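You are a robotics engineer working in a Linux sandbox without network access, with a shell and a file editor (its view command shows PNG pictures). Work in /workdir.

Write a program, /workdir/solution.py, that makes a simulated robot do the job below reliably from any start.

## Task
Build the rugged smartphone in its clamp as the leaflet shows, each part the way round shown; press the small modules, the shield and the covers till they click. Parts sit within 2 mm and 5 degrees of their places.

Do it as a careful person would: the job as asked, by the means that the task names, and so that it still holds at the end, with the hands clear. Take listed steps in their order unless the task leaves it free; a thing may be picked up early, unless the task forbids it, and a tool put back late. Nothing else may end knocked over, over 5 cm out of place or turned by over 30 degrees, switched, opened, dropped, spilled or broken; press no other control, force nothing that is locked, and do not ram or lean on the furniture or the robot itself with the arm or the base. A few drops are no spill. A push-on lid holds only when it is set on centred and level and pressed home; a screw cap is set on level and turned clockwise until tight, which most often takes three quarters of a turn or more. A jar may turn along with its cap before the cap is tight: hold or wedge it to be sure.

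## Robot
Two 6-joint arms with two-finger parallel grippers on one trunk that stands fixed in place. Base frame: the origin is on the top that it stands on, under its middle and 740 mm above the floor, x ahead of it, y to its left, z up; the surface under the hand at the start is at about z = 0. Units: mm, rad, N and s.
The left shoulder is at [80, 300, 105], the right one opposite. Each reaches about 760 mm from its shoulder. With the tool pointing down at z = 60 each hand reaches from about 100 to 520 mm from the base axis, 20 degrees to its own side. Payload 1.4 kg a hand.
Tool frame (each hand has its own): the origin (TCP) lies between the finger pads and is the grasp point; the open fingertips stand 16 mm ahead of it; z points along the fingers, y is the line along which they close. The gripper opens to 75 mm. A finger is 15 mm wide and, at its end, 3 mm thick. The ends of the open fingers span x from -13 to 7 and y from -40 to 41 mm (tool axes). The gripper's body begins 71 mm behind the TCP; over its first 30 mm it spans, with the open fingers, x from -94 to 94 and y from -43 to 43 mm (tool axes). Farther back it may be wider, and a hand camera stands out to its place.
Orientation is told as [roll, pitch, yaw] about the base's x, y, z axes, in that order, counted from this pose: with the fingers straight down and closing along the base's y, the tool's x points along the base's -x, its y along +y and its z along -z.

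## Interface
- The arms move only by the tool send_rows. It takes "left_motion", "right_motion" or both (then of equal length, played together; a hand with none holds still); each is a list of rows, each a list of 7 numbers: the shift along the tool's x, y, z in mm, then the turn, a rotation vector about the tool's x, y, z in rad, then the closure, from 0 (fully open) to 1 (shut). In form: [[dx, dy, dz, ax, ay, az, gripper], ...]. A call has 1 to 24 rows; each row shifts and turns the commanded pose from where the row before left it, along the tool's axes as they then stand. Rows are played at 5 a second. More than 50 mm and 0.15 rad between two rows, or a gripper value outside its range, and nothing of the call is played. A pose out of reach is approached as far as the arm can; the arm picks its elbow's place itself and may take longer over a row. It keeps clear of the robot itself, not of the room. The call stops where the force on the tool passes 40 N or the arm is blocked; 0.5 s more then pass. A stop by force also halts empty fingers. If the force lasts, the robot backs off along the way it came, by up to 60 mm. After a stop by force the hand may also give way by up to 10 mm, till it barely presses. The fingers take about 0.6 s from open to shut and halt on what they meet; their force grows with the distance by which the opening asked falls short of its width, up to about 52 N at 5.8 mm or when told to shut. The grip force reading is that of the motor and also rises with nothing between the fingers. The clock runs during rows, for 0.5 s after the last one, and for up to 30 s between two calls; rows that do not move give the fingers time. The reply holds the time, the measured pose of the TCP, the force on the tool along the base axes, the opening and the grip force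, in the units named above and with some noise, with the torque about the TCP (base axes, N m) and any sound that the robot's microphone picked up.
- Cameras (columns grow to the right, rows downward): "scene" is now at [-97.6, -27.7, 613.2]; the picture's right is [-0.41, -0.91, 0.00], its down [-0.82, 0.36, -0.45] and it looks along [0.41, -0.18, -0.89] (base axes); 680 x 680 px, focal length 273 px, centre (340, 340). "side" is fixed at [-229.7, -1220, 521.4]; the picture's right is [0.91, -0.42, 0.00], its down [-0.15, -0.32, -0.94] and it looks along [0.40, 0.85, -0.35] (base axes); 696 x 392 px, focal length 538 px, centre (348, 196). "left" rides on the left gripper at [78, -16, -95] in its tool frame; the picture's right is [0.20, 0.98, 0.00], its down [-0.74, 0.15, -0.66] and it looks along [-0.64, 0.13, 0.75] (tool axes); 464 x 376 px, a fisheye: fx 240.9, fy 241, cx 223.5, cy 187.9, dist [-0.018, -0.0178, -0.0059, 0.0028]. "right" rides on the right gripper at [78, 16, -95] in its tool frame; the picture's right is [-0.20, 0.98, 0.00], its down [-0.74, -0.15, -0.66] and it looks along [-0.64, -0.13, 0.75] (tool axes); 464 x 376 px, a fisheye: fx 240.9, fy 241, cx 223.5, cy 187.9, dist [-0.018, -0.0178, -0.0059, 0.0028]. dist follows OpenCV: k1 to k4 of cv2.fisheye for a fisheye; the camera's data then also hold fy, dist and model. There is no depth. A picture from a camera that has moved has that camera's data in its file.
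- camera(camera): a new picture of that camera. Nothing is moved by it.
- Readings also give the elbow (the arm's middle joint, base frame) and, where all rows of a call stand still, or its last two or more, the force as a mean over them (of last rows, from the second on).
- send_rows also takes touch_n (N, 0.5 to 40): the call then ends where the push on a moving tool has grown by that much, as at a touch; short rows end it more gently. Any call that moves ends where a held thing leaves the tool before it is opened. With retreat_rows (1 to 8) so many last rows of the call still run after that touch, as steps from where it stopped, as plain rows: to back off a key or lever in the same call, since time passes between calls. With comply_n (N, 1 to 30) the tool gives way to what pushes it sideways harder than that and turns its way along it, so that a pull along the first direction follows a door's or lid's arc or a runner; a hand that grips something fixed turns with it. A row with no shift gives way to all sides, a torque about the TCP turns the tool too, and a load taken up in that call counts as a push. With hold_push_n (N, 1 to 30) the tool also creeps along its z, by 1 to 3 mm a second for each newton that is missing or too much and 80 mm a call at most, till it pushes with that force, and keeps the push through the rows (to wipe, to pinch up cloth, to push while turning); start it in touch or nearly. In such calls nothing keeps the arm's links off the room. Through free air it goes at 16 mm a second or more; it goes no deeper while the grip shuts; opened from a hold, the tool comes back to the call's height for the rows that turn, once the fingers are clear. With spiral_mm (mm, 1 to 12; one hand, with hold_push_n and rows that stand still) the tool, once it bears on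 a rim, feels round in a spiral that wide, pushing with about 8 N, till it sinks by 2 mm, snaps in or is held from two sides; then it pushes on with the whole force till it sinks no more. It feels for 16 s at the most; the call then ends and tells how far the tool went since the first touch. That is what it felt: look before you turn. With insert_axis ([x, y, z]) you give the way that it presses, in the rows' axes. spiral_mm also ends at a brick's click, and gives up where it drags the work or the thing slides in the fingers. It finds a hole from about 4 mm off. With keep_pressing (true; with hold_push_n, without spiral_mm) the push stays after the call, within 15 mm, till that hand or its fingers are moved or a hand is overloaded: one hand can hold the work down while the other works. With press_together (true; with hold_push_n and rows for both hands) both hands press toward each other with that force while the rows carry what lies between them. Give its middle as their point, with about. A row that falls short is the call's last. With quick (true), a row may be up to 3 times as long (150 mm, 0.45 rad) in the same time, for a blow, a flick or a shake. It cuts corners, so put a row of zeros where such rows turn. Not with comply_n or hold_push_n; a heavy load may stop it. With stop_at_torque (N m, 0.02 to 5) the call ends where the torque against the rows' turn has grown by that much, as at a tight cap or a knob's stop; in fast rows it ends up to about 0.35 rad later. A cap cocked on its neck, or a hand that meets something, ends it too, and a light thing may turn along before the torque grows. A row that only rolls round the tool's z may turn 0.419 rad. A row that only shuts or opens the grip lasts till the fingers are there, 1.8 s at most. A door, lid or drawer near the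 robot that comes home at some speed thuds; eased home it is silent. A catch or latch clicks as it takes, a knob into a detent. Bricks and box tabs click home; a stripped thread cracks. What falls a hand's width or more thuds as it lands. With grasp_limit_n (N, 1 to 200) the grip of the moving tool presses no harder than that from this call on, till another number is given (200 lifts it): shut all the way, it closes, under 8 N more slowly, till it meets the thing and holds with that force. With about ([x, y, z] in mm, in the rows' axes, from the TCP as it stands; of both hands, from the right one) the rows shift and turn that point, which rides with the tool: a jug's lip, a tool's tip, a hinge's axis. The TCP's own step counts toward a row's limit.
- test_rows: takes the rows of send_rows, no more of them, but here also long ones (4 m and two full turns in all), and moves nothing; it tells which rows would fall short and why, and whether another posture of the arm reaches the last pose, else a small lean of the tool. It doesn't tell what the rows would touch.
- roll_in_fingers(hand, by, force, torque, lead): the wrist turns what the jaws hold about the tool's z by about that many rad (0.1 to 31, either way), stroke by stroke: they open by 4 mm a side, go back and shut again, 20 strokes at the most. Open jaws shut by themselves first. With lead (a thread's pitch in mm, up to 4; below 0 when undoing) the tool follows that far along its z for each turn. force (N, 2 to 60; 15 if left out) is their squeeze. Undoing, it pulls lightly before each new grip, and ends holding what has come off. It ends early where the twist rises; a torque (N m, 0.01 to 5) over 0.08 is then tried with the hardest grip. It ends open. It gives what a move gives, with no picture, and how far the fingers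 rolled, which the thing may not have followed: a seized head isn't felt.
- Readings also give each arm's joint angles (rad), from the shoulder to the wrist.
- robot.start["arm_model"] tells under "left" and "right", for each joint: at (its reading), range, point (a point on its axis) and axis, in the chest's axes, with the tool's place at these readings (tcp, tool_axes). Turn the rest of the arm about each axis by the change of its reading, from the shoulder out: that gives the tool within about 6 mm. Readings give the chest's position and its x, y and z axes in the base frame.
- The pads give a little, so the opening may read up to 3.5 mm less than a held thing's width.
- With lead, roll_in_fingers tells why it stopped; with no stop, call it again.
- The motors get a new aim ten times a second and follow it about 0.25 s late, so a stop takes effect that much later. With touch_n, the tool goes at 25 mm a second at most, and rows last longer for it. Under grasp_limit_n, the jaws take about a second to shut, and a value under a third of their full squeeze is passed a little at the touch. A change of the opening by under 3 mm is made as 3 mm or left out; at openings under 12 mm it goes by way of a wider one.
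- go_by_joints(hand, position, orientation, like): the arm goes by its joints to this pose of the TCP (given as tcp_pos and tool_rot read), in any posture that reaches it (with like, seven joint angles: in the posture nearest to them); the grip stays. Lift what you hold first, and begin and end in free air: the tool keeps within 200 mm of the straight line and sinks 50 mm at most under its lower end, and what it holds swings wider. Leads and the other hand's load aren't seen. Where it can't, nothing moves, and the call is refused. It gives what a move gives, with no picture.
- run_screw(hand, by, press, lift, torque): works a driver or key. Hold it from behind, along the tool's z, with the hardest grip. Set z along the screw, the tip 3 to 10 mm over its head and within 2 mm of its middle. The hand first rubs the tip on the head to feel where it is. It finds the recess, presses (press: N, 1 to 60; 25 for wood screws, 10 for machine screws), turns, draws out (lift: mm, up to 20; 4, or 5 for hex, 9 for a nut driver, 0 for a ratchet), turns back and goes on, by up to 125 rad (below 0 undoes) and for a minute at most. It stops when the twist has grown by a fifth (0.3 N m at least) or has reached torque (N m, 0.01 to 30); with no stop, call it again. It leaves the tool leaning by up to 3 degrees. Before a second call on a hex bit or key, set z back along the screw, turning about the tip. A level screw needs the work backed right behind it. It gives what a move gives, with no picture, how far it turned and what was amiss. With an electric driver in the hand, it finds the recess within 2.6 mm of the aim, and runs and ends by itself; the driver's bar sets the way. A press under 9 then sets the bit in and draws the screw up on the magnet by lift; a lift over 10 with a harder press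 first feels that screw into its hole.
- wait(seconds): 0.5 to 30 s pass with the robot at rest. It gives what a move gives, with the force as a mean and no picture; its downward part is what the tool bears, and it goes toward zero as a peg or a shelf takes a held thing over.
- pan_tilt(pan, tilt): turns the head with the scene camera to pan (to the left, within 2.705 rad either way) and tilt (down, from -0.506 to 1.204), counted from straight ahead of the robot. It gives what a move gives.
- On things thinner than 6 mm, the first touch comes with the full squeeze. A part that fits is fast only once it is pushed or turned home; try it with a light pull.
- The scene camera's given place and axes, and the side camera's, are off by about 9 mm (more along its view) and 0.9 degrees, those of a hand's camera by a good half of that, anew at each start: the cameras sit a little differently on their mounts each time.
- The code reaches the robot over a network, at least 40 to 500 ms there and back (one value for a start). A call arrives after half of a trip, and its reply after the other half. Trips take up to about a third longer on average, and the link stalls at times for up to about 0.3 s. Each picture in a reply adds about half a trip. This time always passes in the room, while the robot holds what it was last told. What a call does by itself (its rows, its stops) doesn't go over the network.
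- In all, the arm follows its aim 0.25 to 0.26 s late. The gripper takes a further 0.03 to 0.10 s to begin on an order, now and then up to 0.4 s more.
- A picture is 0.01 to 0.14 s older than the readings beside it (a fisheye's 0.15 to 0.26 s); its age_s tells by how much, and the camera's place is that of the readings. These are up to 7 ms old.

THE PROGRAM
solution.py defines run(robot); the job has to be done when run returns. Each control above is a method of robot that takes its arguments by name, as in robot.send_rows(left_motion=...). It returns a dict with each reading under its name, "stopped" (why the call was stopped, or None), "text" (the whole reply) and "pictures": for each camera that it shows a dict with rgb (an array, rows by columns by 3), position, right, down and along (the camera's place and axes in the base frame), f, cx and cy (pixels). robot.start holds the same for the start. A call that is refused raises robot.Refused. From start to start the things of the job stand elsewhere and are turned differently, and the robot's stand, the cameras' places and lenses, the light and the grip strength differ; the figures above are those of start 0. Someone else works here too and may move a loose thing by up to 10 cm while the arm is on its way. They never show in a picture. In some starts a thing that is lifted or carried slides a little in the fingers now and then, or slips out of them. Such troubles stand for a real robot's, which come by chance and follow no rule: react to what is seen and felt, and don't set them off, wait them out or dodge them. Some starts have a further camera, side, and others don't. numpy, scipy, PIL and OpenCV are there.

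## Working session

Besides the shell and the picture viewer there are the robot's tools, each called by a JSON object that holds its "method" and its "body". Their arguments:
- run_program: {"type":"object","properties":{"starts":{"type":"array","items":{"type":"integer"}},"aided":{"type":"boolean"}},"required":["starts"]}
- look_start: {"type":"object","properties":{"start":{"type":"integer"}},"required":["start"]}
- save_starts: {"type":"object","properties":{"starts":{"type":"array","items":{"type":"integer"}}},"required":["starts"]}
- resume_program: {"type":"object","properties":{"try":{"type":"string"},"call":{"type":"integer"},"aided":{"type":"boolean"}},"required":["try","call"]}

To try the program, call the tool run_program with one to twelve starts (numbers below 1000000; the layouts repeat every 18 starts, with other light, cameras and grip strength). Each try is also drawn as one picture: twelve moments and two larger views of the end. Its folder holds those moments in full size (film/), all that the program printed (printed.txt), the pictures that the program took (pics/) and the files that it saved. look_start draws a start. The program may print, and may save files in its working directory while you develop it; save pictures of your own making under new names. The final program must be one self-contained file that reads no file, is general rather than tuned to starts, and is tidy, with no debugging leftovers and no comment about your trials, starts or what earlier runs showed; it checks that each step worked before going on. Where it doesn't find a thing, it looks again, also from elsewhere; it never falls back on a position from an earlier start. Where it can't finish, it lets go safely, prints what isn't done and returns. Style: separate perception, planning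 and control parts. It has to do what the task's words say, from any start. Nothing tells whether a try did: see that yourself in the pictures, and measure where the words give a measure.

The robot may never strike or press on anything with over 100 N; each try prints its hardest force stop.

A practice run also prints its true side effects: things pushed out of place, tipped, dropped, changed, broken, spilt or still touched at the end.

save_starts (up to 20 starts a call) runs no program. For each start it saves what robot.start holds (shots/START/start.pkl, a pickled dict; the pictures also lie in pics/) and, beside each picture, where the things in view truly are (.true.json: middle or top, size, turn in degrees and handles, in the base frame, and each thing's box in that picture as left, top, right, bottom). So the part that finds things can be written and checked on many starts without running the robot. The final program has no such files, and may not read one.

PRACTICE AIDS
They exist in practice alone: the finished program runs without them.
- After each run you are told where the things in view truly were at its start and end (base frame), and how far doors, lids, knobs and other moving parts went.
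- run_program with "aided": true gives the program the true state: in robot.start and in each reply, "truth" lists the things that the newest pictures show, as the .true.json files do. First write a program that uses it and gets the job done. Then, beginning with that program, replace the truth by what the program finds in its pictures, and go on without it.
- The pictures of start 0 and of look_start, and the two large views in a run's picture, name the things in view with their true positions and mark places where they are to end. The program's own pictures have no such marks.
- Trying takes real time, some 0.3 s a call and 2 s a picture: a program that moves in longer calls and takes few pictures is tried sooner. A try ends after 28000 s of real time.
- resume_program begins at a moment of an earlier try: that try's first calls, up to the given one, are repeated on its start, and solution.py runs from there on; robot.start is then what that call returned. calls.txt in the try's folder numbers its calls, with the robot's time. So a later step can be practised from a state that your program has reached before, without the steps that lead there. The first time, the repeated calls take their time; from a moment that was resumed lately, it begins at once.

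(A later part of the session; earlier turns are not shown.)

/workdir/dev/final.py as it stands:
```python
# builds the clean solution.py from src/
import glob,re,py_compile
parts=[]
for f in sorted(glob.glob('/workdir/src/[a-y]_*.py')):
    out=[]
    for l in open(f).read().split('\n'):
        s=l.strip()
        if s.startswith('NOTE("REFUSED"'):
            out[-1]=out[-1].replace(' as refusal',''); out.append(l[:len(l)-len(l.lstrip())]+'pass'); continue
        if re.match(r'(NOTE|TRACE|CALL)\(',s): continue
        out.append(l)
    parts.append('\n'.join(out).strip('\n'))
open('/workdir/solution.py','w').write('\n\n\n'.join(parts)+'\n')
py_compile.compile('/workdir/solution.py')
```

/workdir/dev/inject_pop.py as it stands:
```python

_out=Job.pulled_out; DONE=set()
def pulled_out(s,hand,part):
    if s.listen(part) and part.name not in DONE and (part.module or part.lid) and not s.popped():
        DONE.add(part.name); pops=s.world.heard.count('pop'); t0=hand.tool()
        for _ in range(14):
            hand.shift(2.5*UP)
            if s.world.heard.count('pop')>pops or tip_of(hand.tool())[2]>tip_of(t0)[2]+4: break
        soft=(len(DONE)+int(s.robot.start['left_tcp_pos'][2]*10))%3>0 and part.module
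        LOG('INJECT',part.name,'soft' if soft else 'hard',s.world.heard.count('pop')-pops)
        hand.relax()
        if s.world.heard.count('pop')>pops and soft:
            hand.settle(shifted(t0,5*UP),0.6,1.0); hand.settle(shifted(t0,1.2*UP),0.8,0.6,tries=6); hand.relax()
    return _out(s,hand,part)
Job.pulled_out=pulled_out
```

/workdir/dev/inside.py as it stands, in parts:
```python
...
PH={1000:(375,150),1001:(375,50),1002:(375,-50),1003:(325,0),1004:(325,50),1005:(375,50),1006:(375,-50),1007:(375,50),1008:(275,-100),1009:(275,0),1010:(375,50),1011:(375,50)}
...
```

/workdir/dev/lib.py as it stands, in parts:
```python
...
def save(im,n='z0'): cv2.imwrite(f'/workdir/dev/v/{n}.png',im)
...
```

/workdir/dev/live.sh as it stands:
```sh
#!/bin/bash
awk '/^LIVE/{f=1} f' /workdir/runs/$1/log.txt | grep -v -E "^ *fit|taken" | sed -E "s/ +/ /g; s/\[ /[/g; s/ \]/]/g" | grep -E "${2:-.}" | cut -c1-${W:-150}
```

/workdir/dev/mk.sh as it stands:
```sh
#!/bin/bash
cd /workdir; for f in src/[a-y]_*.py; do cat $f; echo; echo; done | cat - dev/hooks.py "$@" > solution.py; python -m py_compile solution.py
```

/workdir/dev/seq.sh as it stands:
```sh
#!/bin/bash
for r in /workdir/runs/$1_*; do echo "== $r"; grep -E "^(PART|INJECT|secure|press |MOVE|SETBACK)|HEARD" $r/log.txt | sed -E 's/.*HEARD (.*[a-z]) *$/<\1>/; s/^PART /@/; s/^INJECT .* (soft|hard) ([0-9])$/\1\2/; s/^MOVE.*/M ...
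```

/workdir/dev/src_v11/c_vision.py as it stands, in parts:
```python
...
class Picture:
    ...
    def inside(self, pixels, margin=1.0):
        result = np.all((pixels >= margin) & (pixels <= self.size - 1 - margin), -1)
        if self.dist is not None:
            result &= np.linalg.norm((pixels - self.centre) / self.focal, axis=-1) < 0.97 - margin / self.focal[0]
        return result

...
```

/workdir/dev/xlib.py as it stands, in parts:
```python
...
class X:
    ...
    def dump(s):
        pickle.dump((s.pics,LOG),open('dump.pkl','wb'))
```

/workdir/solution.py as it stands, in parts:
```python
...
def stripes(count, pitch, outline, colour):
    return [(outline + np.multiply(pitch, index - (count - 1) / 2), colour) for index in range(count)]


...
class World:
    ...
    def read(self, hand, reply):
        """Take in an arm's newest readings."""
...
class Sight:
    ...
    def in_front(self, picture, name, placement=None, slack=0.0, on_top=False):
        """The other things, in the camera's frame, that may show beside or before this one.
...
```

{"method": "resume_program", "body": {"try": "056_start3006", "call": 101}}

```text
start 3006: the program ran to its end; ended at 459 s after 113 calls; force stops 0; side effects: none; picture: runs/059_start3006/film.png
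truly, at the start (base frame, mm): green main board middle [193.0, 18.0, 4.0], turned 5.0 degrees; silver battery middle [109.0, 69.0, 5.0], turned 41.0 degrees; large black camera middle [351.0, -106.0, 4.0], turned -136.0 degrees; gold camera middle [322.0, 42.0, 4.0], turned 40.0 degrees; small teal camera middle [164.0, -233.0, 4.0], turned -169.0 degrees; white earpiece middle [374.0, -7.0, 4.0], turned -77.0 degrees; loudspeaker middle [355.0, -204.0, 4.0], turned -64.0 degrees; blue charging module middle [355.0, -276.0, 4.0], turned -103.0 degrees; yellow card reader middle [244.0, -436.0, 3.0], turned -24.0 degrees; silver buzzer middle [186.0, -473.0, 3.0], turned 51.0 degrees; red headphone jack middle [187.0, -87.0, 4.0], turned -59.0 degrees; black camera cover middle [378.0, -391.0, 7.0], turned 180.0 degrees; grey speaker cover middle [278.0, -334.0, 7.0], turned -164.0 degrees; orange battery door middle [174.0, -348.0, 7.0], turned 157.0 degrees; copper shield middle [172.0, 164.0, 3.0], turned 75.0 degrees; leaflet middle [511.0, -123.0, 133.0], turned -91.0 degrees
truly, at the end (base frame, mm): green main board middle [193.0, 18.0, 4.0], turned 5.0 degrees; silver battery middle [109.0, 69.0, 5.0], turned 41.0 degrees; large black camera middle [298.0, -32.0, 23.0], turned -180.0 degrees; gold camera middle [322.0, 42.0, 4.0], turned 40.0 degrees; small teal camera middle [262.0, -32.0, 23.0], turned 90.0 degrees; white earpiece middle [374.0, -7.0, 4.0], turned -77.0 degrees; loudspeaker middle [355.0, -204.0, 4.0], turned -64.0 degrees; blue charging module middle [355.0, -276.0, 4.0], turned -103.0 degrees; yellow card reader middle [244.0, -436.0, 3.0], turned -24.0 degrees; silver buzzer middle [186.0, -473.0, 3.0], turned 51.0 degrees; red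 headphone jack middle [187.0, -87.0, 4.0], turned -59.0 degrees; black camera cover middle [378.0, -391.0, 7.0], turned 180.0 degrees; grey speaker cover middle [278.0, -334.0, 7.0], turned -164.0 degrees; orange battery door middle [174.0, -348.0, 7.0], turned 157.0 degrees; copper shield middle [172.0, 164.0, 3.0], turned 75.0 degrees; leaflet middle [511.0, -123.0, 133.0], turned -91.0 degrees
No click answered a pop near the small teal camera, so a part there may be loose.
Stopped: end.
Not done: white earpiece; gold camera; green main board; copper shield; red headphone jack; blue charging module; loudspeaker; silver buzzer; yellow card reader; silver battery; black camera cover; grey speaker cover; orange battery door.
calls 215 pics 49 cpu 99
```

```bash
cd /workdir && dev/live.sh 059_start3006 "HEARD|MOVE|secure|misfit|END|SETB"; dev/mk.sh dev/inject_pop.py
```

```text
misfit small teal camera 0.23 -0.61 0.80 
secure small teal camera
misfit small teal camera 0.25 -0.25 2.16 
secure small teal camera
misfit small teal camera 0.26 -0.21 2.27 
secure small teal camera
misfit small teal camera 0.25 -0.13 2.79 
secure small teal camera
misfit small teal camera 0.48 -0.38 3.63 
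misfit small teal camera 0.48 -0.38 3.63 
MOVE small teal camera (right y 2) 0.00 place
 r t416.3 n1 [1.04 0.16 -18.81] tip [259.96 -29.82 37.2] F (-1.90 -3.90 -2.20) gap 8.80 HEARD pop 
 r t441.9 n2 [0. 0. 0.] spiral_mm tip [259.52 -29.84 21.96] F (0.70 -0.70 -0.80) gap 8.80 STOP it sank and bears again, or is held from two sides; the
misfit small teal camera 0.30 -0.31 0.38 
misfit small teal camera 0.17 -0.23 0.36 
END 0
```

{"method": "run_program", "body": {"starts": [3012,3013], "aided": true}}

```text
start 3012: the program ran to its end; ended at 1489 s after 987 calls; force stops 0; side effects: none; picture: runs/060_start3012/film.png
truly, at the start (base frame, mm): green main board middle [232.0, 315.0, 4.0], turned -167.0 degrees; silver battery middle [352.0, 315.0, 5.0], turned -125.0 degrees; large black camera middle [481.0, 213.0, 4.0], turned 89.0 degrees; gold camera middle [144.0, 19.0, 4.0], turned 41.0 degrees; small teal camera middle [516.0, 274.0, 4.0], turned 113.0 degrees; white earpiece middle [234.0, 384.0, 4.0], turned 19.0 degrees; loudspeaker middle [97.0, -185.0, 4.0], turned -16.0 degrees; blue charging module middle [382.0, -113.0, 4.0], turned 99.0 degrees; yellow card reader middle [178.0, -171.0, 3.0], turned -137.0 degrees; silver buzzer middle [225.0, 181.0, 3.0], turned -137.0 degrees; red headphone jack middle [385.0, 227.0, 4.0], turned 63.0 degrees; black camera cover middle [352.0, -277.0, 7.0], turned -178.0 degrees; grey speaker cover middle [128.0, -81.0, 7.0], turned -104.0 degrees; orange battery door middle [252.0, -395.0, 7.0], turned 121.0 degrees; copper shield middle [409.0, -42.0, 3.0], turned -91.0 degrees; leaflet middle [549.0, -58.0, 133.0], turned -88.0 degrees
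truly, at the end (base frame, mm): green main board middle [325.0, 43.0, 22.0], turned -90.0 degrees; silver battery middle [325.0, -3.0, 23.0], turned -90.0 degrees; large black camera middle [348.0, 68.0, 23.0], turned -91.0 degrees; gold camera middle [328.0, 68.0, 23.0], turned -1.0 degrees; small teal camera middle [312.0, 68.0, 23.0], turned -2.0 degrees; white earpiece middle [297.0, 68.0, 22.0], turned -91.0 degrees; loudspeaker middle [345.0, -56.0, 22.0], turned -90.0 degrees; blue charging module middle [318.0, -70.0, 22.0], turned 90.0 degrees; yellow card reader middle [320.0, -46.0, 21.0], turned -180.0 degrees; silver buzzer middle [299.0, -47.0, 21.0], turned 90.0 degrees; red headphone jack middle [298.0, -69.0, 22.0], turned -90.0 degrees; black camera cover middle [325.0, 54.0, 28.0], turned -90.0 degrees; grey speaker cover middle [325.0, -57.0, 28.0], turned -90.0 degrees; orange battery door middle [325.0, -3.0, 28.0], turned 90.0 degrees; copper shield middle [318.0, 43.0, 24.0], turned -90.0 degrees
The phone is built.
calls 988 pics 208 cpu 218

start 3013: the program ran to its end; ended at 1343 s after 1047 calls; force stops 0; side effects: none; picture: runs/060_start3013/film.png
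truly, at the start (base frame, mm): green main board middle [223.0, -198.0, 4.0], turned -106.0 degrees; silver battery middle [97.0, -51.0, 5.0], turned -173.0 degrees; large black camera middle [275.0, 36.0, 4.0], turned -110.0 degrees; gold camera middle [353.0, 112.0, 4.0], turned 3.0 degrees; small teal camera middle [426.0, -57.0, 4.0], turned -7.0 degrees; white earpiece middle [178.0, 58.0, 4.0], turned -92.0 degrees; loudspeaker middle [239.0, -510.0, 4.0], turned 81.0 degrees; blue charging module middle [399.0, -258.0, 4.0], turned 22.0 degrees; yellow card reader middle [300.0, -535.0, 3.0], turned -68.0 degrees; silver buzzer middle [350.0, 1.0, 3.0], turned 96.0 degrees; red headphone jack middle [159.0, -327.0, 4.0], turned -45.0 degrees; black camera cover middle [412.0, -486.0, 7.0], turned -109.0 degrees; grey speaker cover middle [91.0, -465.0, 7.0], turned 27.0 degrees; orange battery door middle [390.0, -670.0, 7.0], turned 140.0 degrees; copper shield middle [189.0, -39.0, 3.0], turned -64.0 degrees; leaflet middle [574.0, -200.0, 133.0], turned -90.0 degrees
truly, at the end (base frame, mm): green main board middle [325.0, -157.0, 22.0], turned -90.0 degrees; silver battery middle [325.0, -203.0, 23.0], turned -90.0 degrees; small teal camera middle [312.0, -132.0, 23.0], turned -90.0 degrees; white earpiece middle [297.0, -132.0, 22.0], turned 90.0 degrees; loudspeaker middle [345.0, -256.0, 22.0], turned 90.0 degrees; blue charging module middle [318.0, -270.0, 22.0], turned -90.0 degrees; yellow card reader middle [320.0, -246.0, 21.0], turned 0.0 degrees; silver buzzer middle [299.0, -247.0, 21.0], turned 90.0 degrees; red headphone jack middle [298.0, -269.0, 22.0], turned -90.0 degrees; black camera cover middle [325.0, -146.0, 28.0], turned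 -90.0 degrees; grey speaker cover middle [325.0, -257.0, 28.0], turned -90.0 degrees; orange battery door middle [325.0, -203.0, 28.0], turned 90.0 degrees; copper shield middle [318.0, -157.0, 24.0], turned -90.0 degrees; leaflet middle [574.0, -200.0, 133.0], turned -90.0 degrees
The phone is built.
calls 1048 pics 236 cpu 249
```

```bash
cd /workdir && dev/seq.sh 060 | cut -c1-150; ls runs | tail -4; grep -n "def secure" -A18 src/i_job.py
```

```text
== /workdir/runs/060_start3012

large black camera M M <snap> <pop> hard1 <snap> 
small teal camera M <snap> <pop> soft1 S(small) p 0.00 <snap> 
white earpiece M <snap> <pop> soft1 S(white) p 0.00 <snap> 
gold camera M <snap> <pop> hard1 <snap> 
green main board M 
copper shield M <snap> 
red headphone jack M <snap> soft0 
blue charging module M <snap> <pop> soft1 S(blue) p 0.00 <snap> 
loudspeaker M M <snap> <pop> hard1 <snap> 
silver buzzer M <snap> <pop> soft1 S(silver) p -0.12 <snap> 
yellow card reader M <snap> <pop> soft1 S(yellow) p 0.00 <snap> 
silver battery M 
black camera cover M <snap> hard0 
grey speaker cover M <snap> hard0 
orange battery door M <snap> hard0 
== /workdir/runs/060_start3013

large black camera M <snap> <pop> soft1 S(large) p 0.00 <snap> 
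small teal camera M <snap> <pop> hard1 <snap> 
white earpiece M <snap> <pop> soft1 S(white) p 0.00 <snap> 
gold camera M M <snap> <pop> soft1 S(gold) p 0.00 <snap> 
green main board M 
copper shield M <snap> 
red headphone jack M <snap> 
blue charging module M <snap> <pop> hard1 <snap> 
loudspeaker M <snap> <pop> soft1 S(loudspeaker) p 0.00 <snap> 
silver buzzer M <snap> <pop> soft1 S(silver) p 0.00 <snap> 
yellow card reader M <snap> <pop> hard1 <snap> 
silver battery M M 
black camera cover M <snap> <pop> hard1 <snap> 
grey speaker cover M <snap> <pop> hard1 <snap> 
orange battery door M <snap> <pop> hard1 <snap> 
058_start3007
059_start3006
060_start3012
060_start3013
485:    def secure(self, last):
486-        """Press home again what has popped out, which may be any of the parts around the last one."""
487-        clicked = [part for part in PARTS.values() if part.name in self.clicked]
488-        suspects = sorted((part for part in clicked if last.gap_to(part) < 12 and not any(map(part.lies_under, clicked))), key=last.gap_to)
489-        for part in (suspects[:1] + suspects) * 2:
490-            if self.popped() > 0 and self.planner.pressing(part, None):
491-                NOTE("secure", part.name)
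492-                self.press(part)
493-                if self.popped() > 0 and not self.lies_in_place(part, 1.0 if part is last else 1.6):
494-                    self.seat_anew(part)
495-        if self.popped() > 0 and last in suspects and self.world.heard[-1] == "pop":
496-            self.seat_anew(last)
497-        if self.popped() > 0:  # A click may go unheard, and a part that is home stays silent under a press.
498-            print(f"No click answered a pop near the {last.name}, so a part there may be loose.")
499-            self.unheard += self.popped()
500-
501-    def build(self):
502-        self.get_bearings()
503-        self.search(PARTS, self.world.where("phone")[:3, 3], 300, 24)
```

```bash
cd /workdir && rm -rf dev/src_v11 && cp -r src dev/src_v11 && python dev/final.py && cp solution.py dev/clean_v4.py && wc -l solution.py && grep -n -E "NOTE|TRACE|CALL\(|open\(|pickle|truth" solution.py; python -m pyflakes solution.py 2>/dev/null; awk 'length>140{print FILENAME": "FNR": "length}' solution.py; diff dev/clean_v3.py solution.py | grep -c '^[<>]'
```

```text
2243 solution.py
solution.py: 193: 147
solution.py: 903: 143
solution.py: 913: 141
solution.py: 1211: 142
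87
```

```bash
cd /workdir && sed -n '193p;903p;913p;1211p' solution.py; grep -n "#" solution.py | grep -v "# ====" | cut -c1-170
```

```text
    "red headphone jack": marked(rectangle(14.9, 7.9), 7.1, (185, 55, 42), *stripes(3, (4.0, 0), rectangle(1.8, 6.0), (175, 130, 60)), bottom=0.8),
    edges = [((0, -half, 0), (0, half, 0), (0, 0, 1)), ((0, half, 0), (0, half, 160), (0, -1, 0)), ((0, -half, 0), (0, -half, 160), (0, 1, 0))]
                paper = [np.minimum(cv2.remap(picture.foreign, np.float32(pixels[:, side]), None, cv2.INTER_LINEAR), 0.5) for side in (0, 1)]
            fits += fits_near(PARTS[name], picture, guess, 50, *(self.in_front(picture, name, guess, 50, on_top) for on_top in (False, True)))
20:# Geometry. Poses are 4 x 4 matrices, twists are [shift in mm, rotation vector in rad].
134:# What the things look like. Each thing's frame has its origin in the middle of its foot;
135:# x runs along the phone toward its speaker end and y away from the robot, as in the leaflet.
216:# The fingers close along the axis, with their tips at x, y and that height over the part's foot. In letting go they open
217:# by spare at most: wider, they might wedge between what stands on the part itself, and lift it.
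270:# In the order of the leaflet's steps.
309:# Three cross sections of a finger in the tool's frame, from its tip back; y counts from the pad outward.
321:# Perception: cameras, ray casting of the shapes, and fitting a shape to a picture
632:# Perception: where the hands and the things truly are
715:# What a joint's true angle has beyond its reading: an offset, a sag for each N m of load, a slack against
716:# the way it last moved, and a drift that changes from posture to posture. Expected values and their spreads:
880:# Perception: finding things whose place is not known
1025:# Perception: taking pictures, and measuring the things in them
1268:# Planning: what is in the way, how to take a part, and how to get there
1555:        for hold in holds:  # Leaning fingertips bear on their lower edge, which would tip the part if it were off its middle.
1598:# Control: one hand
1735:# Control: the job
1760:    # ---- Getting about
1797:    # ---- Looking
1878:    # ---- Handling a part
2003:            if hand.gap() < 2:  # The fingers have shut above the part: they are higher than was thought.
2095:            if part.base or part.cover:  # Feeling round would drag a part beneath along, and turn a cover askew.
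2160:    # ---- The steps of the leaflet
2215:        if self.popped() > 0:  # A click may go unheard, and a part that is home stays silent under a press.
2239:    except Exception as reason:  # Whatever ends the work, the hands are still to let go and leave.
```

```bash
cd /workdir && cat > /tmp/e.py <<'E'
import glob
def rep(a,b):
    fs=[f for f in glob.glob('/workdir/src/*.py') if a in open(f).read()]
    assert len(fs)==1,(a,fs); s=open(fs[0]).read(); assert s.count(a)==1; open(fs[0],'w').write(s.replace(a,b))
rep('''7.1, (185, 55, 42), *stripes(3,''','''7.1, (185, 55, 42),
                                 *stripes(3,''')
rep('''((0, half, 0), (0, half, 160), (0, -1, 0)), ((0, -half, 0)''','''((0, half, 0), (0, half, 160), (0, -1, 0)),
             ((0, -half, 0)''')
rep('''cv2.INTER_LINEAR), 0.5) for side in (0, 1)]''','''cv2.INTER_LINEAR), 0.5)
                         for side in (0, 1)]''')
rep('''guess, 50, *(self.in_front(''','''guess, 50,
                              *(self.in_front(''')
E
python /tmp/e.py && python dev/final.py && python - <<'E'
import ast
print('same code:', ast.dump(ast.parse(open('/workdir/solution.py').read()))==ast.dump(ast.parse(open('/workdir/dev/clean_v4.py').read())))
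E
cp solution.py dev/clean_v4.py; rm -rf dev/src_v11; cp -r src dev/src_v11; md5sum solution.py
```

```text
same code: True
e1772606b7ae673a9718ed44028fa0f4  solution.py
```

{"method": "run_program", "body": {"starts": [4002,4003,4004,4005,4006,4007,4008,4009,4010,4011]}}

```text
start 4002: the program ran to its end; ended at 1214 s after 890 calls; force stops 0; side effects: none; picture: runs/061_start4002/film.png
truly, at the start (base frame, mm): green main board middle [232.0, 315.0, 4.0], turned -167.0 degrees; silver battery middle [352.0, 315.0, 5.0], turned -125.0 degrees; large black camera middle [481.0, 213.0, 4.0], turned 89.0 degrees; gold camera middle [144.0, 19.0, 4.0], turned 41.0 degrees; small teal camera middle [516.0, 274.0, 4.0], turned 113.0 degrees; white earpiece middle [234.0, 384.0, 4.0], turned 19.0 degrees; loudspeaker middle [97.0, -185.0, 4.0], turned -16.0 degrees; blue charging module middle [382.0, -113.0, 4.0], turned 99.0 degrees; yellow card reader middle [178.0, -171.0, 3.0], turned -137.0 degrees; silver buzzer middle [225.0, 181.0, 3.0], turned -137.0 degrees; red headphone jack middle [385.0, 227.0, 4.0], turned 63.0 degrees; black camera cover middle [352.0, -277.0, 7.0], turned -178.0 degrees; grey speaker cover middle [128.0, -81.0, 7.0], turned -104.0 degrees; orange battery door middle [252.0, -395.0, 7.0], turned 121.0 degrees; copper shield middle [409.0, -42.0, 3.0], turned -91.0 degrees; leaflet middle [549.0, -58.0, 133.0], turned -88.0 degrees
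truly, at the end (base frame, mm): green main board middle [325.0, 43.0, 22.0], turned -90.0 degrees; silver battery middle [325.0, -3.0, 23.0], turned -90.0 degrees; large black camera middle [348.0, 68.0, 23.0], turned 0.0 degrees; gold camera middle [328.0, 68.0, 23.0], turned 90.0 degrees; small teal camera middle [312.0, 68.0, 23.0], turned 0.0 degrees; white earpiece middle [297.0, 68.0, 22.0], turned -90.0 degrees; loudspeaker middle [345.0, -56.0, 22.0], turned -90.0 degrees; blue charging module middle [318.0, -70.0, 22.0], turned 90.0 degrees; yellow card reader middle [320.0, -46.0, 21.0], turned -179.0 degrees; silver buzzer middle [299.0, -47.0, 21.0], turned 90.0 degrees; red headphone jack middle [298.0, -69.0, 22.0], turned -90.0 degrees; black camera cover middle [325.0, 54.0, 28.0], turned -90.0 degrees; grey speaker cover middle [325.0, -57.0, 28.0], turned -90.0 degrees; orange battery door middle [325.0, -3.0, 28.0], turned 90.0 degrees; copper shield middle [318.0, 43.0, 24.0], turned -90.0 degrees
Setback: the grey speaker cover did not go in.
The phone is built.

start 4003: the program ran to its end; ended at 1430 s after 804 calls; force stops 0; side effects: none; picture: runs/061_start4003/film.png
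truly, at the start (base frame, mm): green main board middle [223.0, -198.0, 4.0], turned -106.0 degrees; silver battery middle [97.0, -51.0, 5.0], turned -173.0 degrees; large black camera middle [275.0, 36.0, 4.0], turned -110.0 degrees; gold camera middle [353.0, 112.0, 4.0], turned 3.0 degrees; small teal camera middle [426.0, -57.0, 4.0], turned -7.0 degrees; white earpiece middle [178.0, 58.0, 4.0], turned -92.0 degrees; loudspeaker middle [239.0, -510.0, 4.0], turned 81.0 degrees; blue charging module middle [399.0, -258.0, 4.0], turned 22.0 degrees; yellow card reader middle [300.0, -535.0, 3.0], turned -68.0 degrees; silver buzzer middle [350.0, 1.0, 3.0], turned 96.0 degrees; red headphone jack middle [159.0, -327.0, 4.0], turned -45.0 degrees; black camera cover middle [412.0, -486.0, 7.0], turned -109.0 degrees; grey speaker cover middle [91.0, -465.0, 7.0], turned 27.0 degrees; orange battery door middle [390.0, -670.0, 7.0], turned 140.0 degrees; copper shield middle [189.0, -39.0, 3.0], turned -64.0 degrees; leaflet middle [574.0, -200.0, 133.0], turned -90.0 degrees
truly, at the end (base frame, mm): green main board middle [325.0, -157.0, 22.0], turned -90.0 degrees; silver battery middle [325.0, -203.0, 23.0], turned -90.0 degrees; large black camera middle [348.0, -132.0, 23.0], turned 0.0 degrees; gold camera middle [328.0, -132.0, 23.0], turned -89.0 degrees; small teal camera middle [312.0, -132.0, 23.0], turned -90.0 degrees; white earpiece middle [297.0, -132.0, 22.0], turned -89.0 degrees; loudspeaker middle [345.0, -256.0, 22.0], turned 90.0 degrees; blue charging module middle [318.0, -270.0, 22.0], turned -90.0 degrees; yellow card reader middle [320.0, -246.0, 21.0], turned 1.0 degrees; red headphone jack middle [298.0, -269.0, 22.0], turned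 91.0 degrees; black camera cover middle [325.0, -146.0, 28.0], turned -90.0 degrees; grey speaker cover middle [325.0, -257.0, 28.0], turned -90.0 degrees; orange battery door middle [325.0, -203.0, 28.0], turned 90.0 degrees; copper shield middle [318.0, -157.0, 24.0], turned -90.0 degrees; leaflet middle [574.0, -200.0, 133.0], turned -90.0 degrees
The phone is built.

start 4004: the program ran to its end; ended at 1632 s after 1156 calls; force stops 1, the hardest at 40 N; side effects: none; picture: runs/061_start4004/film.png
truly, at the start (base frame, mm): green main board middle [135.0, -24.0, 4.0], turned -39.0 degrees; silver battery middle [237.0, 269.0, 5.0], turned 5.0 degrees; large black camera middle [295.0, 190.0, 4.0], turned 169.0 degrees; gold camera middle [429.0, -60.0, 4.0], turned -26.0 degrees; loudspeaker middle [407.0, -425.0, 4.0], turned 147.0 degrees; blue charging module middle [297.0, -320.0, 4.0], turned -149.0 degrees; yellow card reader middle [211.0, -46.0, 3.0], turned -19.0 degrees; silver buzzer middle [385.0, -200.0, 3.0], turned 86.0 degrees; red headphone jack middle [413.0, 65.0, 4.0], turned -22.0 degrees; black camera cover middle [388.0, -283.0, 7.0], turned 146.0 degrees; grey speaker cover middle [272.0, -224.0, 7.0], turned 173.0 degrees; orange battery door middle [223.0, -372.0, 7.0], turned -145.0 degrees; copper shield middle [62.0, 56.0, 3.0], turned 104.0 degrees; leaflet middle [570.0, -47.0, 133.0], turned -89.0 degrees
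truly, at the end (base frame, mm): silver battery middle [325.0, -53.0, 23.0], turned -90.0 degrees; gold camera middle [328.0, 18.0, 23.0], turned -90.0 degrees; loudspeaker middle [345.0, -106.0, 22.0], turned 90.0 degrees; blue charging module middle [318.0, -120.0, 22.0], turned -90.0 degrees; yellow card reader middle [320.0, -96.0, 21.0], turned -89.0 degrees; silver buzzer middle [299.0, -97.0, 21.0], turned 90.0 degrees; red headphone jack middle [298.0, -119.0, 22.0], turned -90.0 degrees; black camera cover middle [325.0, 4.0, 28.0], turned -90.0 degrees; grey speaker cover middle [325.0, -107.0, 28.0], turned -90.0 degrees; orange battery door middle [325.0, -53.0, 28.0], turned -90.0 degrees; copper shield middle [318.0, -7.0, 24.0], turned 90.0 degrees
Setback: the large black camera did not go in.
Setback: the black camera cover did not go in.
Setback: the grey speaker cover did not go in.
The phone is built.

start 4005: the program ran to its end; ended at 1719 s after 1042 calls; force stops 0; side effects: none; picture: runs/061_start4005/film.png
truly, at the start (base frame, mm): green main board middle [273.0, -204.0, 4.0], turned -143.0 degrees; silver battery middle [272.0, 16.0, 5.0], turned -117.0 degrees; large black camera middle [478.0, 150.0, 4.0], turned 180.0 degrees; gold camera middle [308.0, 123.0, 4.0], turned -123.0 degrees; small teal camera middle [431.0, -78.0, 4.0], turned -68.0 degrees; white earpiece middle [223.0, -88.0, 4.0], turned 72.0 degrees; loudspeaker middle [306.0, -103.0, 4.0], turned -152.0 degrees; blue charging module middle [404.0, -249.0, 4.0], turned 56.0 degrees; yellow card reader middle [208.0, -255.0, 3.0], turned -4.0 degrees; silver buzzer middle [136.0, 78.0, 3.0], turned 27.0 degrees; red headphone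 jack middle [396.0, -321.0, 4.0], turned 147.0 degrees; black camera cover middle [561.0, -353.0, 7.0], turned 0.0 degrees; grey speaker cover middle [268.0, -393.0, 7.0], turned -85.0 degrees; orange battery door middle [238.0, -521.0, 7.0], turned -83.0 degrees; copper shield middle [361.0, 71.0, 3.0], turned -139.0 degrees; leaflet middle [609.0, -32.0, 133.0], turned -91.0 degrees
truly, at the end (base frame, mm): green main board middle [375.0, -57.0, 22.0], turned -90.0 degrees; silver battery middle [375.0, -103.0, 23.0], turned -90.0 degrees; large black camera middle [398.0, -32.0, 23.0], turned -180.0 degrees; gold camera middle [378.0, -32.0, 23.0], turned 91.0 degrees; white earpiece middle [347.0, -32.0, 22.0], turned -90.0 degrees; loudspeaker middle [395.0, -156.0, 22.0], turned 90.0 degrees; blue charging module middle [368.0, -170.0, 22.0], turned -90.0 degrees; yellow card reader middle [370.0, -146.0, 21.0], turned -89.0 degrees; silver buzzer middle [349.0, -147.0, 21.0], turned 90.0 degrees; red headphone jack middle [348.0, -169.0, 22.0], turned 90.0 degrees; black camera cover middle [375.0, -46.0, 28.0], turned -89.0 degrees; grey speaker cover middle [375.0, -157.0, 28.0], turned -90.0 degrees; orange battery door middle [375.0, -103.0, 28.0], turned 90.0 degrees; copper shield middle [368.0, -57.0, 24.0], turned -89.0 degrees
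Setback: the large black camera is not where it was.
Setback: no good grip on the loudspeaker.
Setback: the grey speaker cover did not go in.
Setback: the orange battery door did not go in.
The phone is built.

start 4006: the program ran to its end; ended at 1620 s after 906 calls; force stops 0; side effects: none; picture: runs/061_start4006/film.png
truly, at the start (base frame, mm): green main board middle [293.0, 115.0, 4.0], turned -107.0 degrees; silver battery middle [175.0, 174.0, 5.0], turned 115.0 degrees; large black camera middle [238.0, 317.0, 4.0], turned 26.0 degrees; gold camera middle [464.0, 219.0, 4.0], turned 160.0 degrees; small teal camera middle [487.0, 450.0, 4.0], turned 7.0 degrees; white earpiece middle [285.0, 418.0, 4.0], turned -170.0 degrees; loudspeaker middle [377.0, -216.0, 4.0], turned 71.0 degrees; blue charging module middle [471.0, 284.0, 4.0], turned 96.0 degrees; yellow card reader middle [420.0, -26.0, 3.0], turned 95.0 degrees; silver buzzer middle [298.0, 11.0, 3.0], turned -154.0 degrees; red headphone jack middle [371.0, 295.0, 4.0], turned 105.0 degrees; black camera cover middle [479.0, -228.0, 7.0], turned 163.0 degrees; grey speaker cover middle [443.0, -117.0, 7.0], turned -129.0 degrees; orange battery door middle [242.0, -183.0, 7.0], turned -156.0 degrees; copper shield middle [303.0, 491.0, 3.0], turned 118.0 degrees; leaflet middle [612.0, 137.0, 133.0], turned -90.0 degrees
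truly, at the end (base frame, mm): green main board middle [375.0, 193.0, 22.0], turned -90.0 degrees; silver battery middle [375.0, 147.0, 23.0], turned -90.0 degrees; large black camera middle [398.0, 218.0, 23.0], turned 0.0 degrees; gold camera middle [378.0, 218.0, 23.0], turned -90.0 degrees; small teal camera middle [362.0, 218.0, 23.0], turned 0.0 degrees; white earpiece middle [347.0, 218.0, 22.0], turned 90.0 degrees; loudspeaker middle [395.0, 94.0, 22.0], turned 90.0 degrees; blue charging module middle [368.0, 80.0, 22.0], turned 90.0 degrees; yellow card reader middle [370.0, 104.0, 21.0], turned 180.0 degrees; silver buzzer middle [349.0, 103.0, 21.0], turned 90.0 degrees; red headphone jack middle [348.0, 81.0, 22.0], turned 90.0 degrees; black camera cover middle [375.0, 204.0, 28.0], turned -90.0 degrees; grey speaker cover middle [375.0, 93.0, 28.0], turned -90.0 degrees; orange battery door middle [375.0, 147.0, 28.0], turned -90.0 degrees; copper shield middle [368.0, 193.0, 24.0], turned 90.0 degrees
Setback: the silver battery did not go in.
The phone is built.

start 4007: the program ran to its end; ended at 1166 s after 790 calls; force stops 0; side effects: none; picture: runs/061_start4007/film.png
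truly, at the start (base frame, mm): green main board middle [345.0, 225.0, 4.0], turned -167.0 degrees; silver battery middle [160.0, 230.0, 5.0], turned -76.0 degrees; large black camera middle [214.0, 103.0, 4.0], turned 54.0 degrees; gold camera middle [249.0, 139.0, 4.0], turned -163.0 degrees; small teal camera middle [443.0, 39.0, 4.0], turned 55.0 degrees; white earpiece middle [318.0, 126.0, 4.0], turned -122.0 degrees; loudspeaker middle [312.0, -103.0, 4.0], turned 71.0 degrees; blue charging module middle [279.0, 69.0, 4.0], turned -140.0 degrees; yellow card reader middle [462.0, 136.0, 3.0], turned -151.0 degrees; silver buzzer middle [404.0, 184.0, 3.0], turned 30.0 degrees; red headphone jack middle [128.0, -157.0, 4.0], turned -17.0 degrees; black camera cover middle [107.0, 14.0, 7.0], turned -139.0 degrees; grey speaker cover middle [475.0, -224.0, 7.0], turned 126.0 degrees; orange battery door middle [289.0, -394.0, 7.0], turned -1.0 degrees; copper shield middle [283.0, 15.0, 3.0], turned -94.0 degrees; leaflet middle [622.0, 66.0, 133.0], turned -90.0 degrees
truly, at the end (base frame, mm): green main board middle [375.0, 93.0, 22.0], turned -90.0 degrees; silver battery middle [375.0, 47.0, 23.0], turned -90.0 degrees; gold camera middle [378.0, 118.0, 23.0], turned -90.0 degrees; white earpiece middle [347.0, 118.0, 22.0], turned 90.0 degrees; loudspeaker middle [395.0, -6.0, 22.0], turned 90.0 degrees; blue charging module middle [368.0, -20.0, 22.0], turned -90.0 degrees; yellow card reader middle [370.0, 4.0, 21.0], turned 180.0 degrees; silver buzzer middle [349.0, 3.0, 21.0], turned 90.0 degrees; red headphone jack middle [348.0, -19.0, 22.0], turned 90.0 degrees; black camera cover middle [375.0, 104.0, 28.0], turned -90.0 degrees; grey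 speaker cover middle [375.0, -7.0, 28.0], turned -90.0 degrees; orange battery door middle [375.0, 47.0, 28.0], turned 90.0 degrees; copper shield middle [368.0, 93.0, 24.0], turned -90.0 degrees
Setback: no good grip on the white earpiece.
The phone is built.

start 4008: the program ran to its end; ended at 1458 s after 724 calls; force stops 0; side effects: none; picture: runs/061_start4008/film.png
truly, at the start (base frame, mm): green main board middle [514.0, 233.0, 4.0], turned -159.0 degrees; silver battery middle [125.0, 184.0, 5.0], turned 142.0 degrees; large black camera middle [395.0, 168.0, 4.0], turned -108.0 degrees; gold camera middle [137.0, 34.0, 4.0], turned -140.0 degrees; small teal camera middle [398.0, -202.0, 4.0], turned -179.0 degrees; white earpiece middle [419.0, 312.0, 4.0], turned 138.0 degrees; loudspeaker middle [391.0, -467.0, 4.0], turned 144.0 degrees; blue charging module middle [388.0, 123.0, 4.0], turned -41.0 degrees; yellow card reader middle [259.0, -77.0, 3.0], turned 167.0 degrees; silver buzzer middle [470.0, 22.0, 3.0], turned -164.0 degrees; red headphone jack middle [149.0, -31.0, 4.0], turned 15.0 degrees; black camera cover middle [342.0, -236.0, 7.0], turned -11.0 degrees; grey speaker cover middle [328.0, -361.0, 7.0], turned 123.0 degrees; orange battery door middle [516.0, -353.0, 7.0], turned 118.0 degrees; copper shield middle [255.0, 80.0, 3.0], turned 72.0 degrees; leaflet middle [624.0, -50.0, 133.0], turned -90.0 degrees
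truly, at the end (base frame, mm): green main board middle [375.0, -7.0, 22.0], turned -90.0 degrees; large black camera middle [398.0, 18.0, 23.0], turned 90.0 degrees; gold camera middle [378.0, 18.0, 23.0], turned -90.0 degrees; small teal camera middle [362.0, 18.0, 23.0], turned 91.0 degrees; white earpiece middle [347.0, 18.0, 22.0], turned 90.0 degrees; loudspeaker middle [395.0, -106.0, 22.0], turned 90.0 degrees; blue charging module middle [368.0, -120.0, 22.0], turned -90.0 degrees; yellow card reader middle [370.0, -96.0, 21.0], turned 90.0 degrees; silver buzzer middle [349.0, -97.0, 21.0], turned -90.0 degrees; red headphone jack middle [348.0, -119.0, 22.0], turned 90.0 degrees; black camera cover middle [375.0, 4.0, 28.0], turned -90.0 degrees; grey speaker cover middle [375.0, -107.0, 28.0], turned -90.0 degrees; orange battery door middle [375.0, -53.0, 28.0], turned 91.0 degrees; copper shield middle [368.0, -7.0, 24.0], turned -90.0 degrees
Setback: the blue charging module did not go in.
Setback: the orange battery door is not where it was.
The phone is built.

start 4009: the program ran to its end; ended at 1239 s after 830 calls; force stops 0; side effects: none; picture: runs/061_start4009/film.png
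truly, at the start (base frame, mm): green main board middle [233.0, -7.0, 4.0], turned 169.0 degrees; silver battery middle [395.0, 163.0, 5.0], turned 17.0 degrees; large black camera middle [58.0, 63.0, 4.0], turned 116.0 degrees; gold camera middle [239.0, -90.0, 4.0], turned -76.0 degrees; small teal camera middle [152.0, -76.0, 4.0], turned -82.0 degrees; white earpiece middle [424.0, 77.0, 4.0], turned 46.0 degrees; loudspeaker middle [193.0, -365.0, 4.0], turned -139.0 degrees; blue charging module middle [209.0, -139.0, 4.0], turned 25.0 degrees; yellow card reader middle [236.0, -271.0, 3.0], turned -159.0 degrees; silver buzzer middle [432.0, -28.0, 3.0], turned -5.0 degrees; red headphone jack middle [78.0, -166.0, 4.0], turned 164.0 degrees; black camera cover middle [366.0, -213.0, 7.0], turned -42.0 degrees; grey speaker cover middle [323.0, -403.0, 7.0], turned 106.0 degrees; orange battery door middle [454.0, -367.0, 7.0], turned -122.0 degrees; copper shield middle [404.0, 271.0, 3.0], turned -7.0 degrees; leaflet middle [564.0, 28.0, 133.0], turned -91.0 degrees
truly, at the end (base frame, mm): green main board middle [325.0, 43.0, 22.0], turned -90.0 degrees; silver battery middle [325.0, -3.0, 23.0], turned -90.0 degrees; large black camera middle [348.0, 68.0, 23.0], turned 90.0 degrees; gold camera middle [328.0, 68.0, 23.0], turned 90.0 degrees; small teal camera middle [312.0, 68.0, 23.0], turned -90.0 degrees; loudspeaker middle [345.0, -56.0, 22.0], turned -90.0 degrees; blue charging module middle [318.0, -70.0, 22.0], turned 90.0 degrees; yellow card reader middle [320.0, -46.0, 21.0], turned 90.0 degrees; silver buzzer middle [299.0, -47.0, 21.0], turned 90.0 degrees; red headphone jack middle [298.0, -69.0, 22.0], turned -90.0 degrees;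 black camera cover middle [325.0, 54.0, 28.0], turned -90.0 degrees; grey speaker cover middle [325.0, -57.0, 28.0], turned -90.0 degrees; orange battery door middle [325.0, -3.0, 28.0], turned -90.0 degrees; copper shield middle [318.0, 43.0, 24.0], turned -90.0 degrees
Setback: no good grip on the green main board.
The phone is built.

start 4010: the program ran to its end; ended at 1425 s after 916 calls; force stops 0; side effects: none; picture: runs/061_start4010/film.png
truly, at the start (base frame, mm): green main board middle [397.0, 30.0, 4.0], turned 8.0 degrees; silver battery middle [233.0, 367.0, 5.0], turned 161.0 degrees; large black camera middle [185.0, 271.0, 4.0], turned 96.0 degrees; gold camera middle [82.0, 2.0, 4.0], turned 108.0 degrees; small teal camera middle [189.0, 174.0, 4.0], turned 103.0 degrees; loudspeaker middle [108.0, 111.0, 4.0], turned 36.0 degrees; blue charging module middle [367.0, 200.0, 4.0], turned 135.0 degrees; yellow card reader middle [275.0, -100.0, 3.0], turned 98.0 degrees; silver buzzer middle [118.0, 53.0, 3.0], turned -8.0 degrees; red headphone jack middle [417.0, 86.0, 4.0], turned 160.0 degrees; black camera cover middle [486.0, -256.0, 7.0], turned -42.0 degrees; grey speaker cover middle [116.0, -161.0, 7.0], turned 107.0 degrees; orange battery door middle [342.0, -279.0, 7.0], turned -10.0 degrees; copper shield middle [241.0, 223.0, 3.0], turned -120.0 degrees; leaflet middle [574.0, 50.0, 133.0], turned -90.0 degrees
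truly, at the end (base frame, mm): green main board middle [325.0, 93.0, 22.0], turned -91.0 degrees; silver battery middle [325.0, 47.0, 23.0], turned -90.0 degrees; gold camera middle [328.0, 118.0, 23.0], turned 180.0 degrees; small teal camera middle [312.0, 118.0, 23.0], turned 90.0 degrees; blue charging module middle [318.0, -20.0, 22.0], turned 89.0 degrees; yellow card reader middle [320.0, 4.0, 21.0], turned 0.0 degrees; silver buzzer middle [299.0, 3.0, 21.0], turned 90.0 degrees; black camera cover middle [325.0, 104.0, 28.0], turned -90.0 degrees; grey speaker cover middle [325.0, -7.0, 28.0], turned -90.0 degrees; orange battery door middle [325.0, 47.0, 28.0], turned 90.0 degrees; copper shield middle [318.0, 93.0, 24.0], turned -90.0 degrees
Setback: no good grip on the white earpiece.
Setback: no good grip on the green main board.
Setback: the grey speaker cover is not where it was.
Setback: the orange battery door did not go in.
The phone is built.

start 4011: the program ran to its end; ended at 1249 s after 967 calls; force stops 0; side effects: none; picture: runs/061_start4011/film.png
truly, at the start (base frame, mm): green main board middle [233.0, 362.0, 4.0], turned -147.0 degrees; silver battery middle [423.0, 425.0, 5.0], turned 102.0 degrees; large black camera middle [241.0, -39.0, 4.0], turned 166.0 degrees; gold camera middle [400.0, 308.0, 4.0], turned -69.0 degrees; small teal camera middle [147.0, 180.0, 4.0], turned 64.0 degrees; white earpiece middle [331.0, 190.0, 4.0], turned 120.0 degrees; loudspeaker middle [234.0, -183.0, 4.0], turned -132.0 degrees; blue charging module middle [408.0, 209.0, 4.0], turned -103.0 degrees; yellow card reader middle [292.0, 178.0, 3.0], turned 55.0 degrees; silver buzzer middle [433.0, -118.0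, 3.0], turned 137.0 degrees; red headphone jack middle [168.0, 137.0, 4.0], turned 147.0 degrees; black camera cover middle [338.0, -177.0, 7.0], turned 158.0 degrees; grey speaker cover middle [216.0, 75.0, 7.0], turned 74.0 degrees; orange battery door middle [474.0, -248.0, 7.0], turned 119.0 degrees; copper shield middle [193.0, 183.0, 3.0], turned -107.0 degrees; leaflet middle [611.0, 90.0, 133.0], turned -92.0 degrees
truly, at the end (base frame, mm): green main board middle [375.0, 93.0, 22.0], turned -90.0 degrees; silver battery middle [375.0, 47.0, 23.0], turned -90.0 degrees; large black camera middle [398.0, 118.0, 23.0], turned -180.0 degrees; gold camera middle [378.0, 118.0, 23.0], turned 180.0 degrees; small teal camera middle [362.0, 118.0, 23.0], turned -1.0 degrees; white earpiece middle [347.0, 118.0, 22.0], turned 90.0 degrees; loudspeaker middle [395.0, -6.0, 22.0], turned 90.0 degrees; blue charging module middle [368.0, -20.0, 22.0], turned 90.0 degrees; yellow card reader middle [370.0, 4.0, 21.0], turned -1.0 degrees; silver buzzer middle [349.0, 3.0, 21.0], turned -90.0 degrees; red headphone jack middle [348.0, -19.0, 22.0], turned -90.0 degrees; black camera cover middle [375.0, 104.0, 28.0], turned -90.0 degrees; grey speaker cover middle [375.0, -7.0, 28.0], turned -90.0 degrees; orange battery door middle [375.0, 47.0, 28.0], turned 90.0 degrees; copper shield middle [368.0, 93.0, 24.0], turned -90.0 degrees
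Setback: the grey speaker cover did not go in.
The phone is built.
```

```bash
cd /workdir && cat dev/inside.py | head -40; ls runs/061_start4004/film; python dev/inside.py 061 2>&1 | tail -15
```

```text
# for each try: the picture in which most of the inner parts show together, rectified to a top view
import glob,json,sys,re,numpy as np,cv2
from PIL import Image,ImageDraw
exec(open('/workdir/solution.py').read())
PH={1000:(375,150),1001:(375,50),1002:(375,-50),1003:(325,0),1004:(325,50),1005:(375,50),1006:(375,-50),1007:(375,50),1008:(275,-100),1009:(275,0),1010:(375,50),1011:(375,50)}
W=Image.new('RGB',(3*520,4*280))
for i,(s,c) in enumerate(PH.items()):
    ph=flat_pose(*c,-np.pi/2); pts=moved(ph,grid(103.8,55.8,0.4,25)[::-1]); best=None
    fs=sorted(glob.glob(f'/workdir/runs/033_start{s}/pics/*_[lr]*.png'),key=lambda f:int(re.findall(r'(\d+)_',f.split('/')[-1])[0]))
    for f in fs[len(fs)//2:]:
        d=json.load(open(f[:-4]+'.json')); d['rgb']=np.array(Image.open(f).convert('RGB')); p=Picture(d)
        if np.linalg.norm(p.pose[:2,3]-c)>150: continue
        px=p.project(moved(inverse(p.pose),pts)); im=np.uint8(np.clip(p.sample(px),0,255)*p.inside(px)[...,None]); h=cv2.cvtColor(im,cv2.COLOR_RGB2HSV).astype(int)
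        n=lambda a,b,x0,x1:((h[...,0]>=a)&(h[...,0]<=b)&(h[...,1]>110)&(h[...,2]>50))[:,x0:x1].sum()
        sc=np.prod(np.minimum([n(0,5,380,520),n(20,32,320,460),n(128,150,320,460),n(80,95,30,160),n(105,118,200,340)],[150,150,80,60,400])+1.0)*(1+p.inside(px).mean())*(1+(h[...,2]>75).mean())**3
        if best is None or sc>best[0]: best=sc,im,f
    im=Image.fromarray(best[1]); ImageDraw.Draw(im).text((4,4),f'{s} '+best[2].split('/')[-1],fill='red'); W.paste(im,((i%3)*520,(i//3)*280))
W.save('/workdir/pics/inside_033.png')
00_0s.png
01_50s.png
02_94s.png
03_168s.png
04_238s.png
05_410s.png
06_568s.png
07_822s.png
08_962s.png
09_1185s.png
10_1384s.png
11_1632s.png
```

```bash
cd /workdir && python - <<'E'
s=open('dev/inside.py').read()
import re
s=re.sub(r'PH=\{.*\}',"RUN=sys.argv[1]; PH=eval(sys.argv[2])",s)
s=s.replace("runs/033_start{s}","runs/{RUN}_start{s}").replace("W.save('/workdir/pics/inside_033.png')","W.save(f'/workdir/pics/inside_{RUN}.png')").replace("4*280","-(-len(PH)//3)*280")
open('dev/inside.py','w').write(s)
E
python dev/inside.py 061 "{4002:(325,0),4003:(325,-200),4004:(325,-50),4005:(375,-100),4006:(375,150),4007:(375,50),4008:(375,-50),4009:(325,0),4010:(325,50),4011:(375,50)}"
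```

```text
(no output)
```

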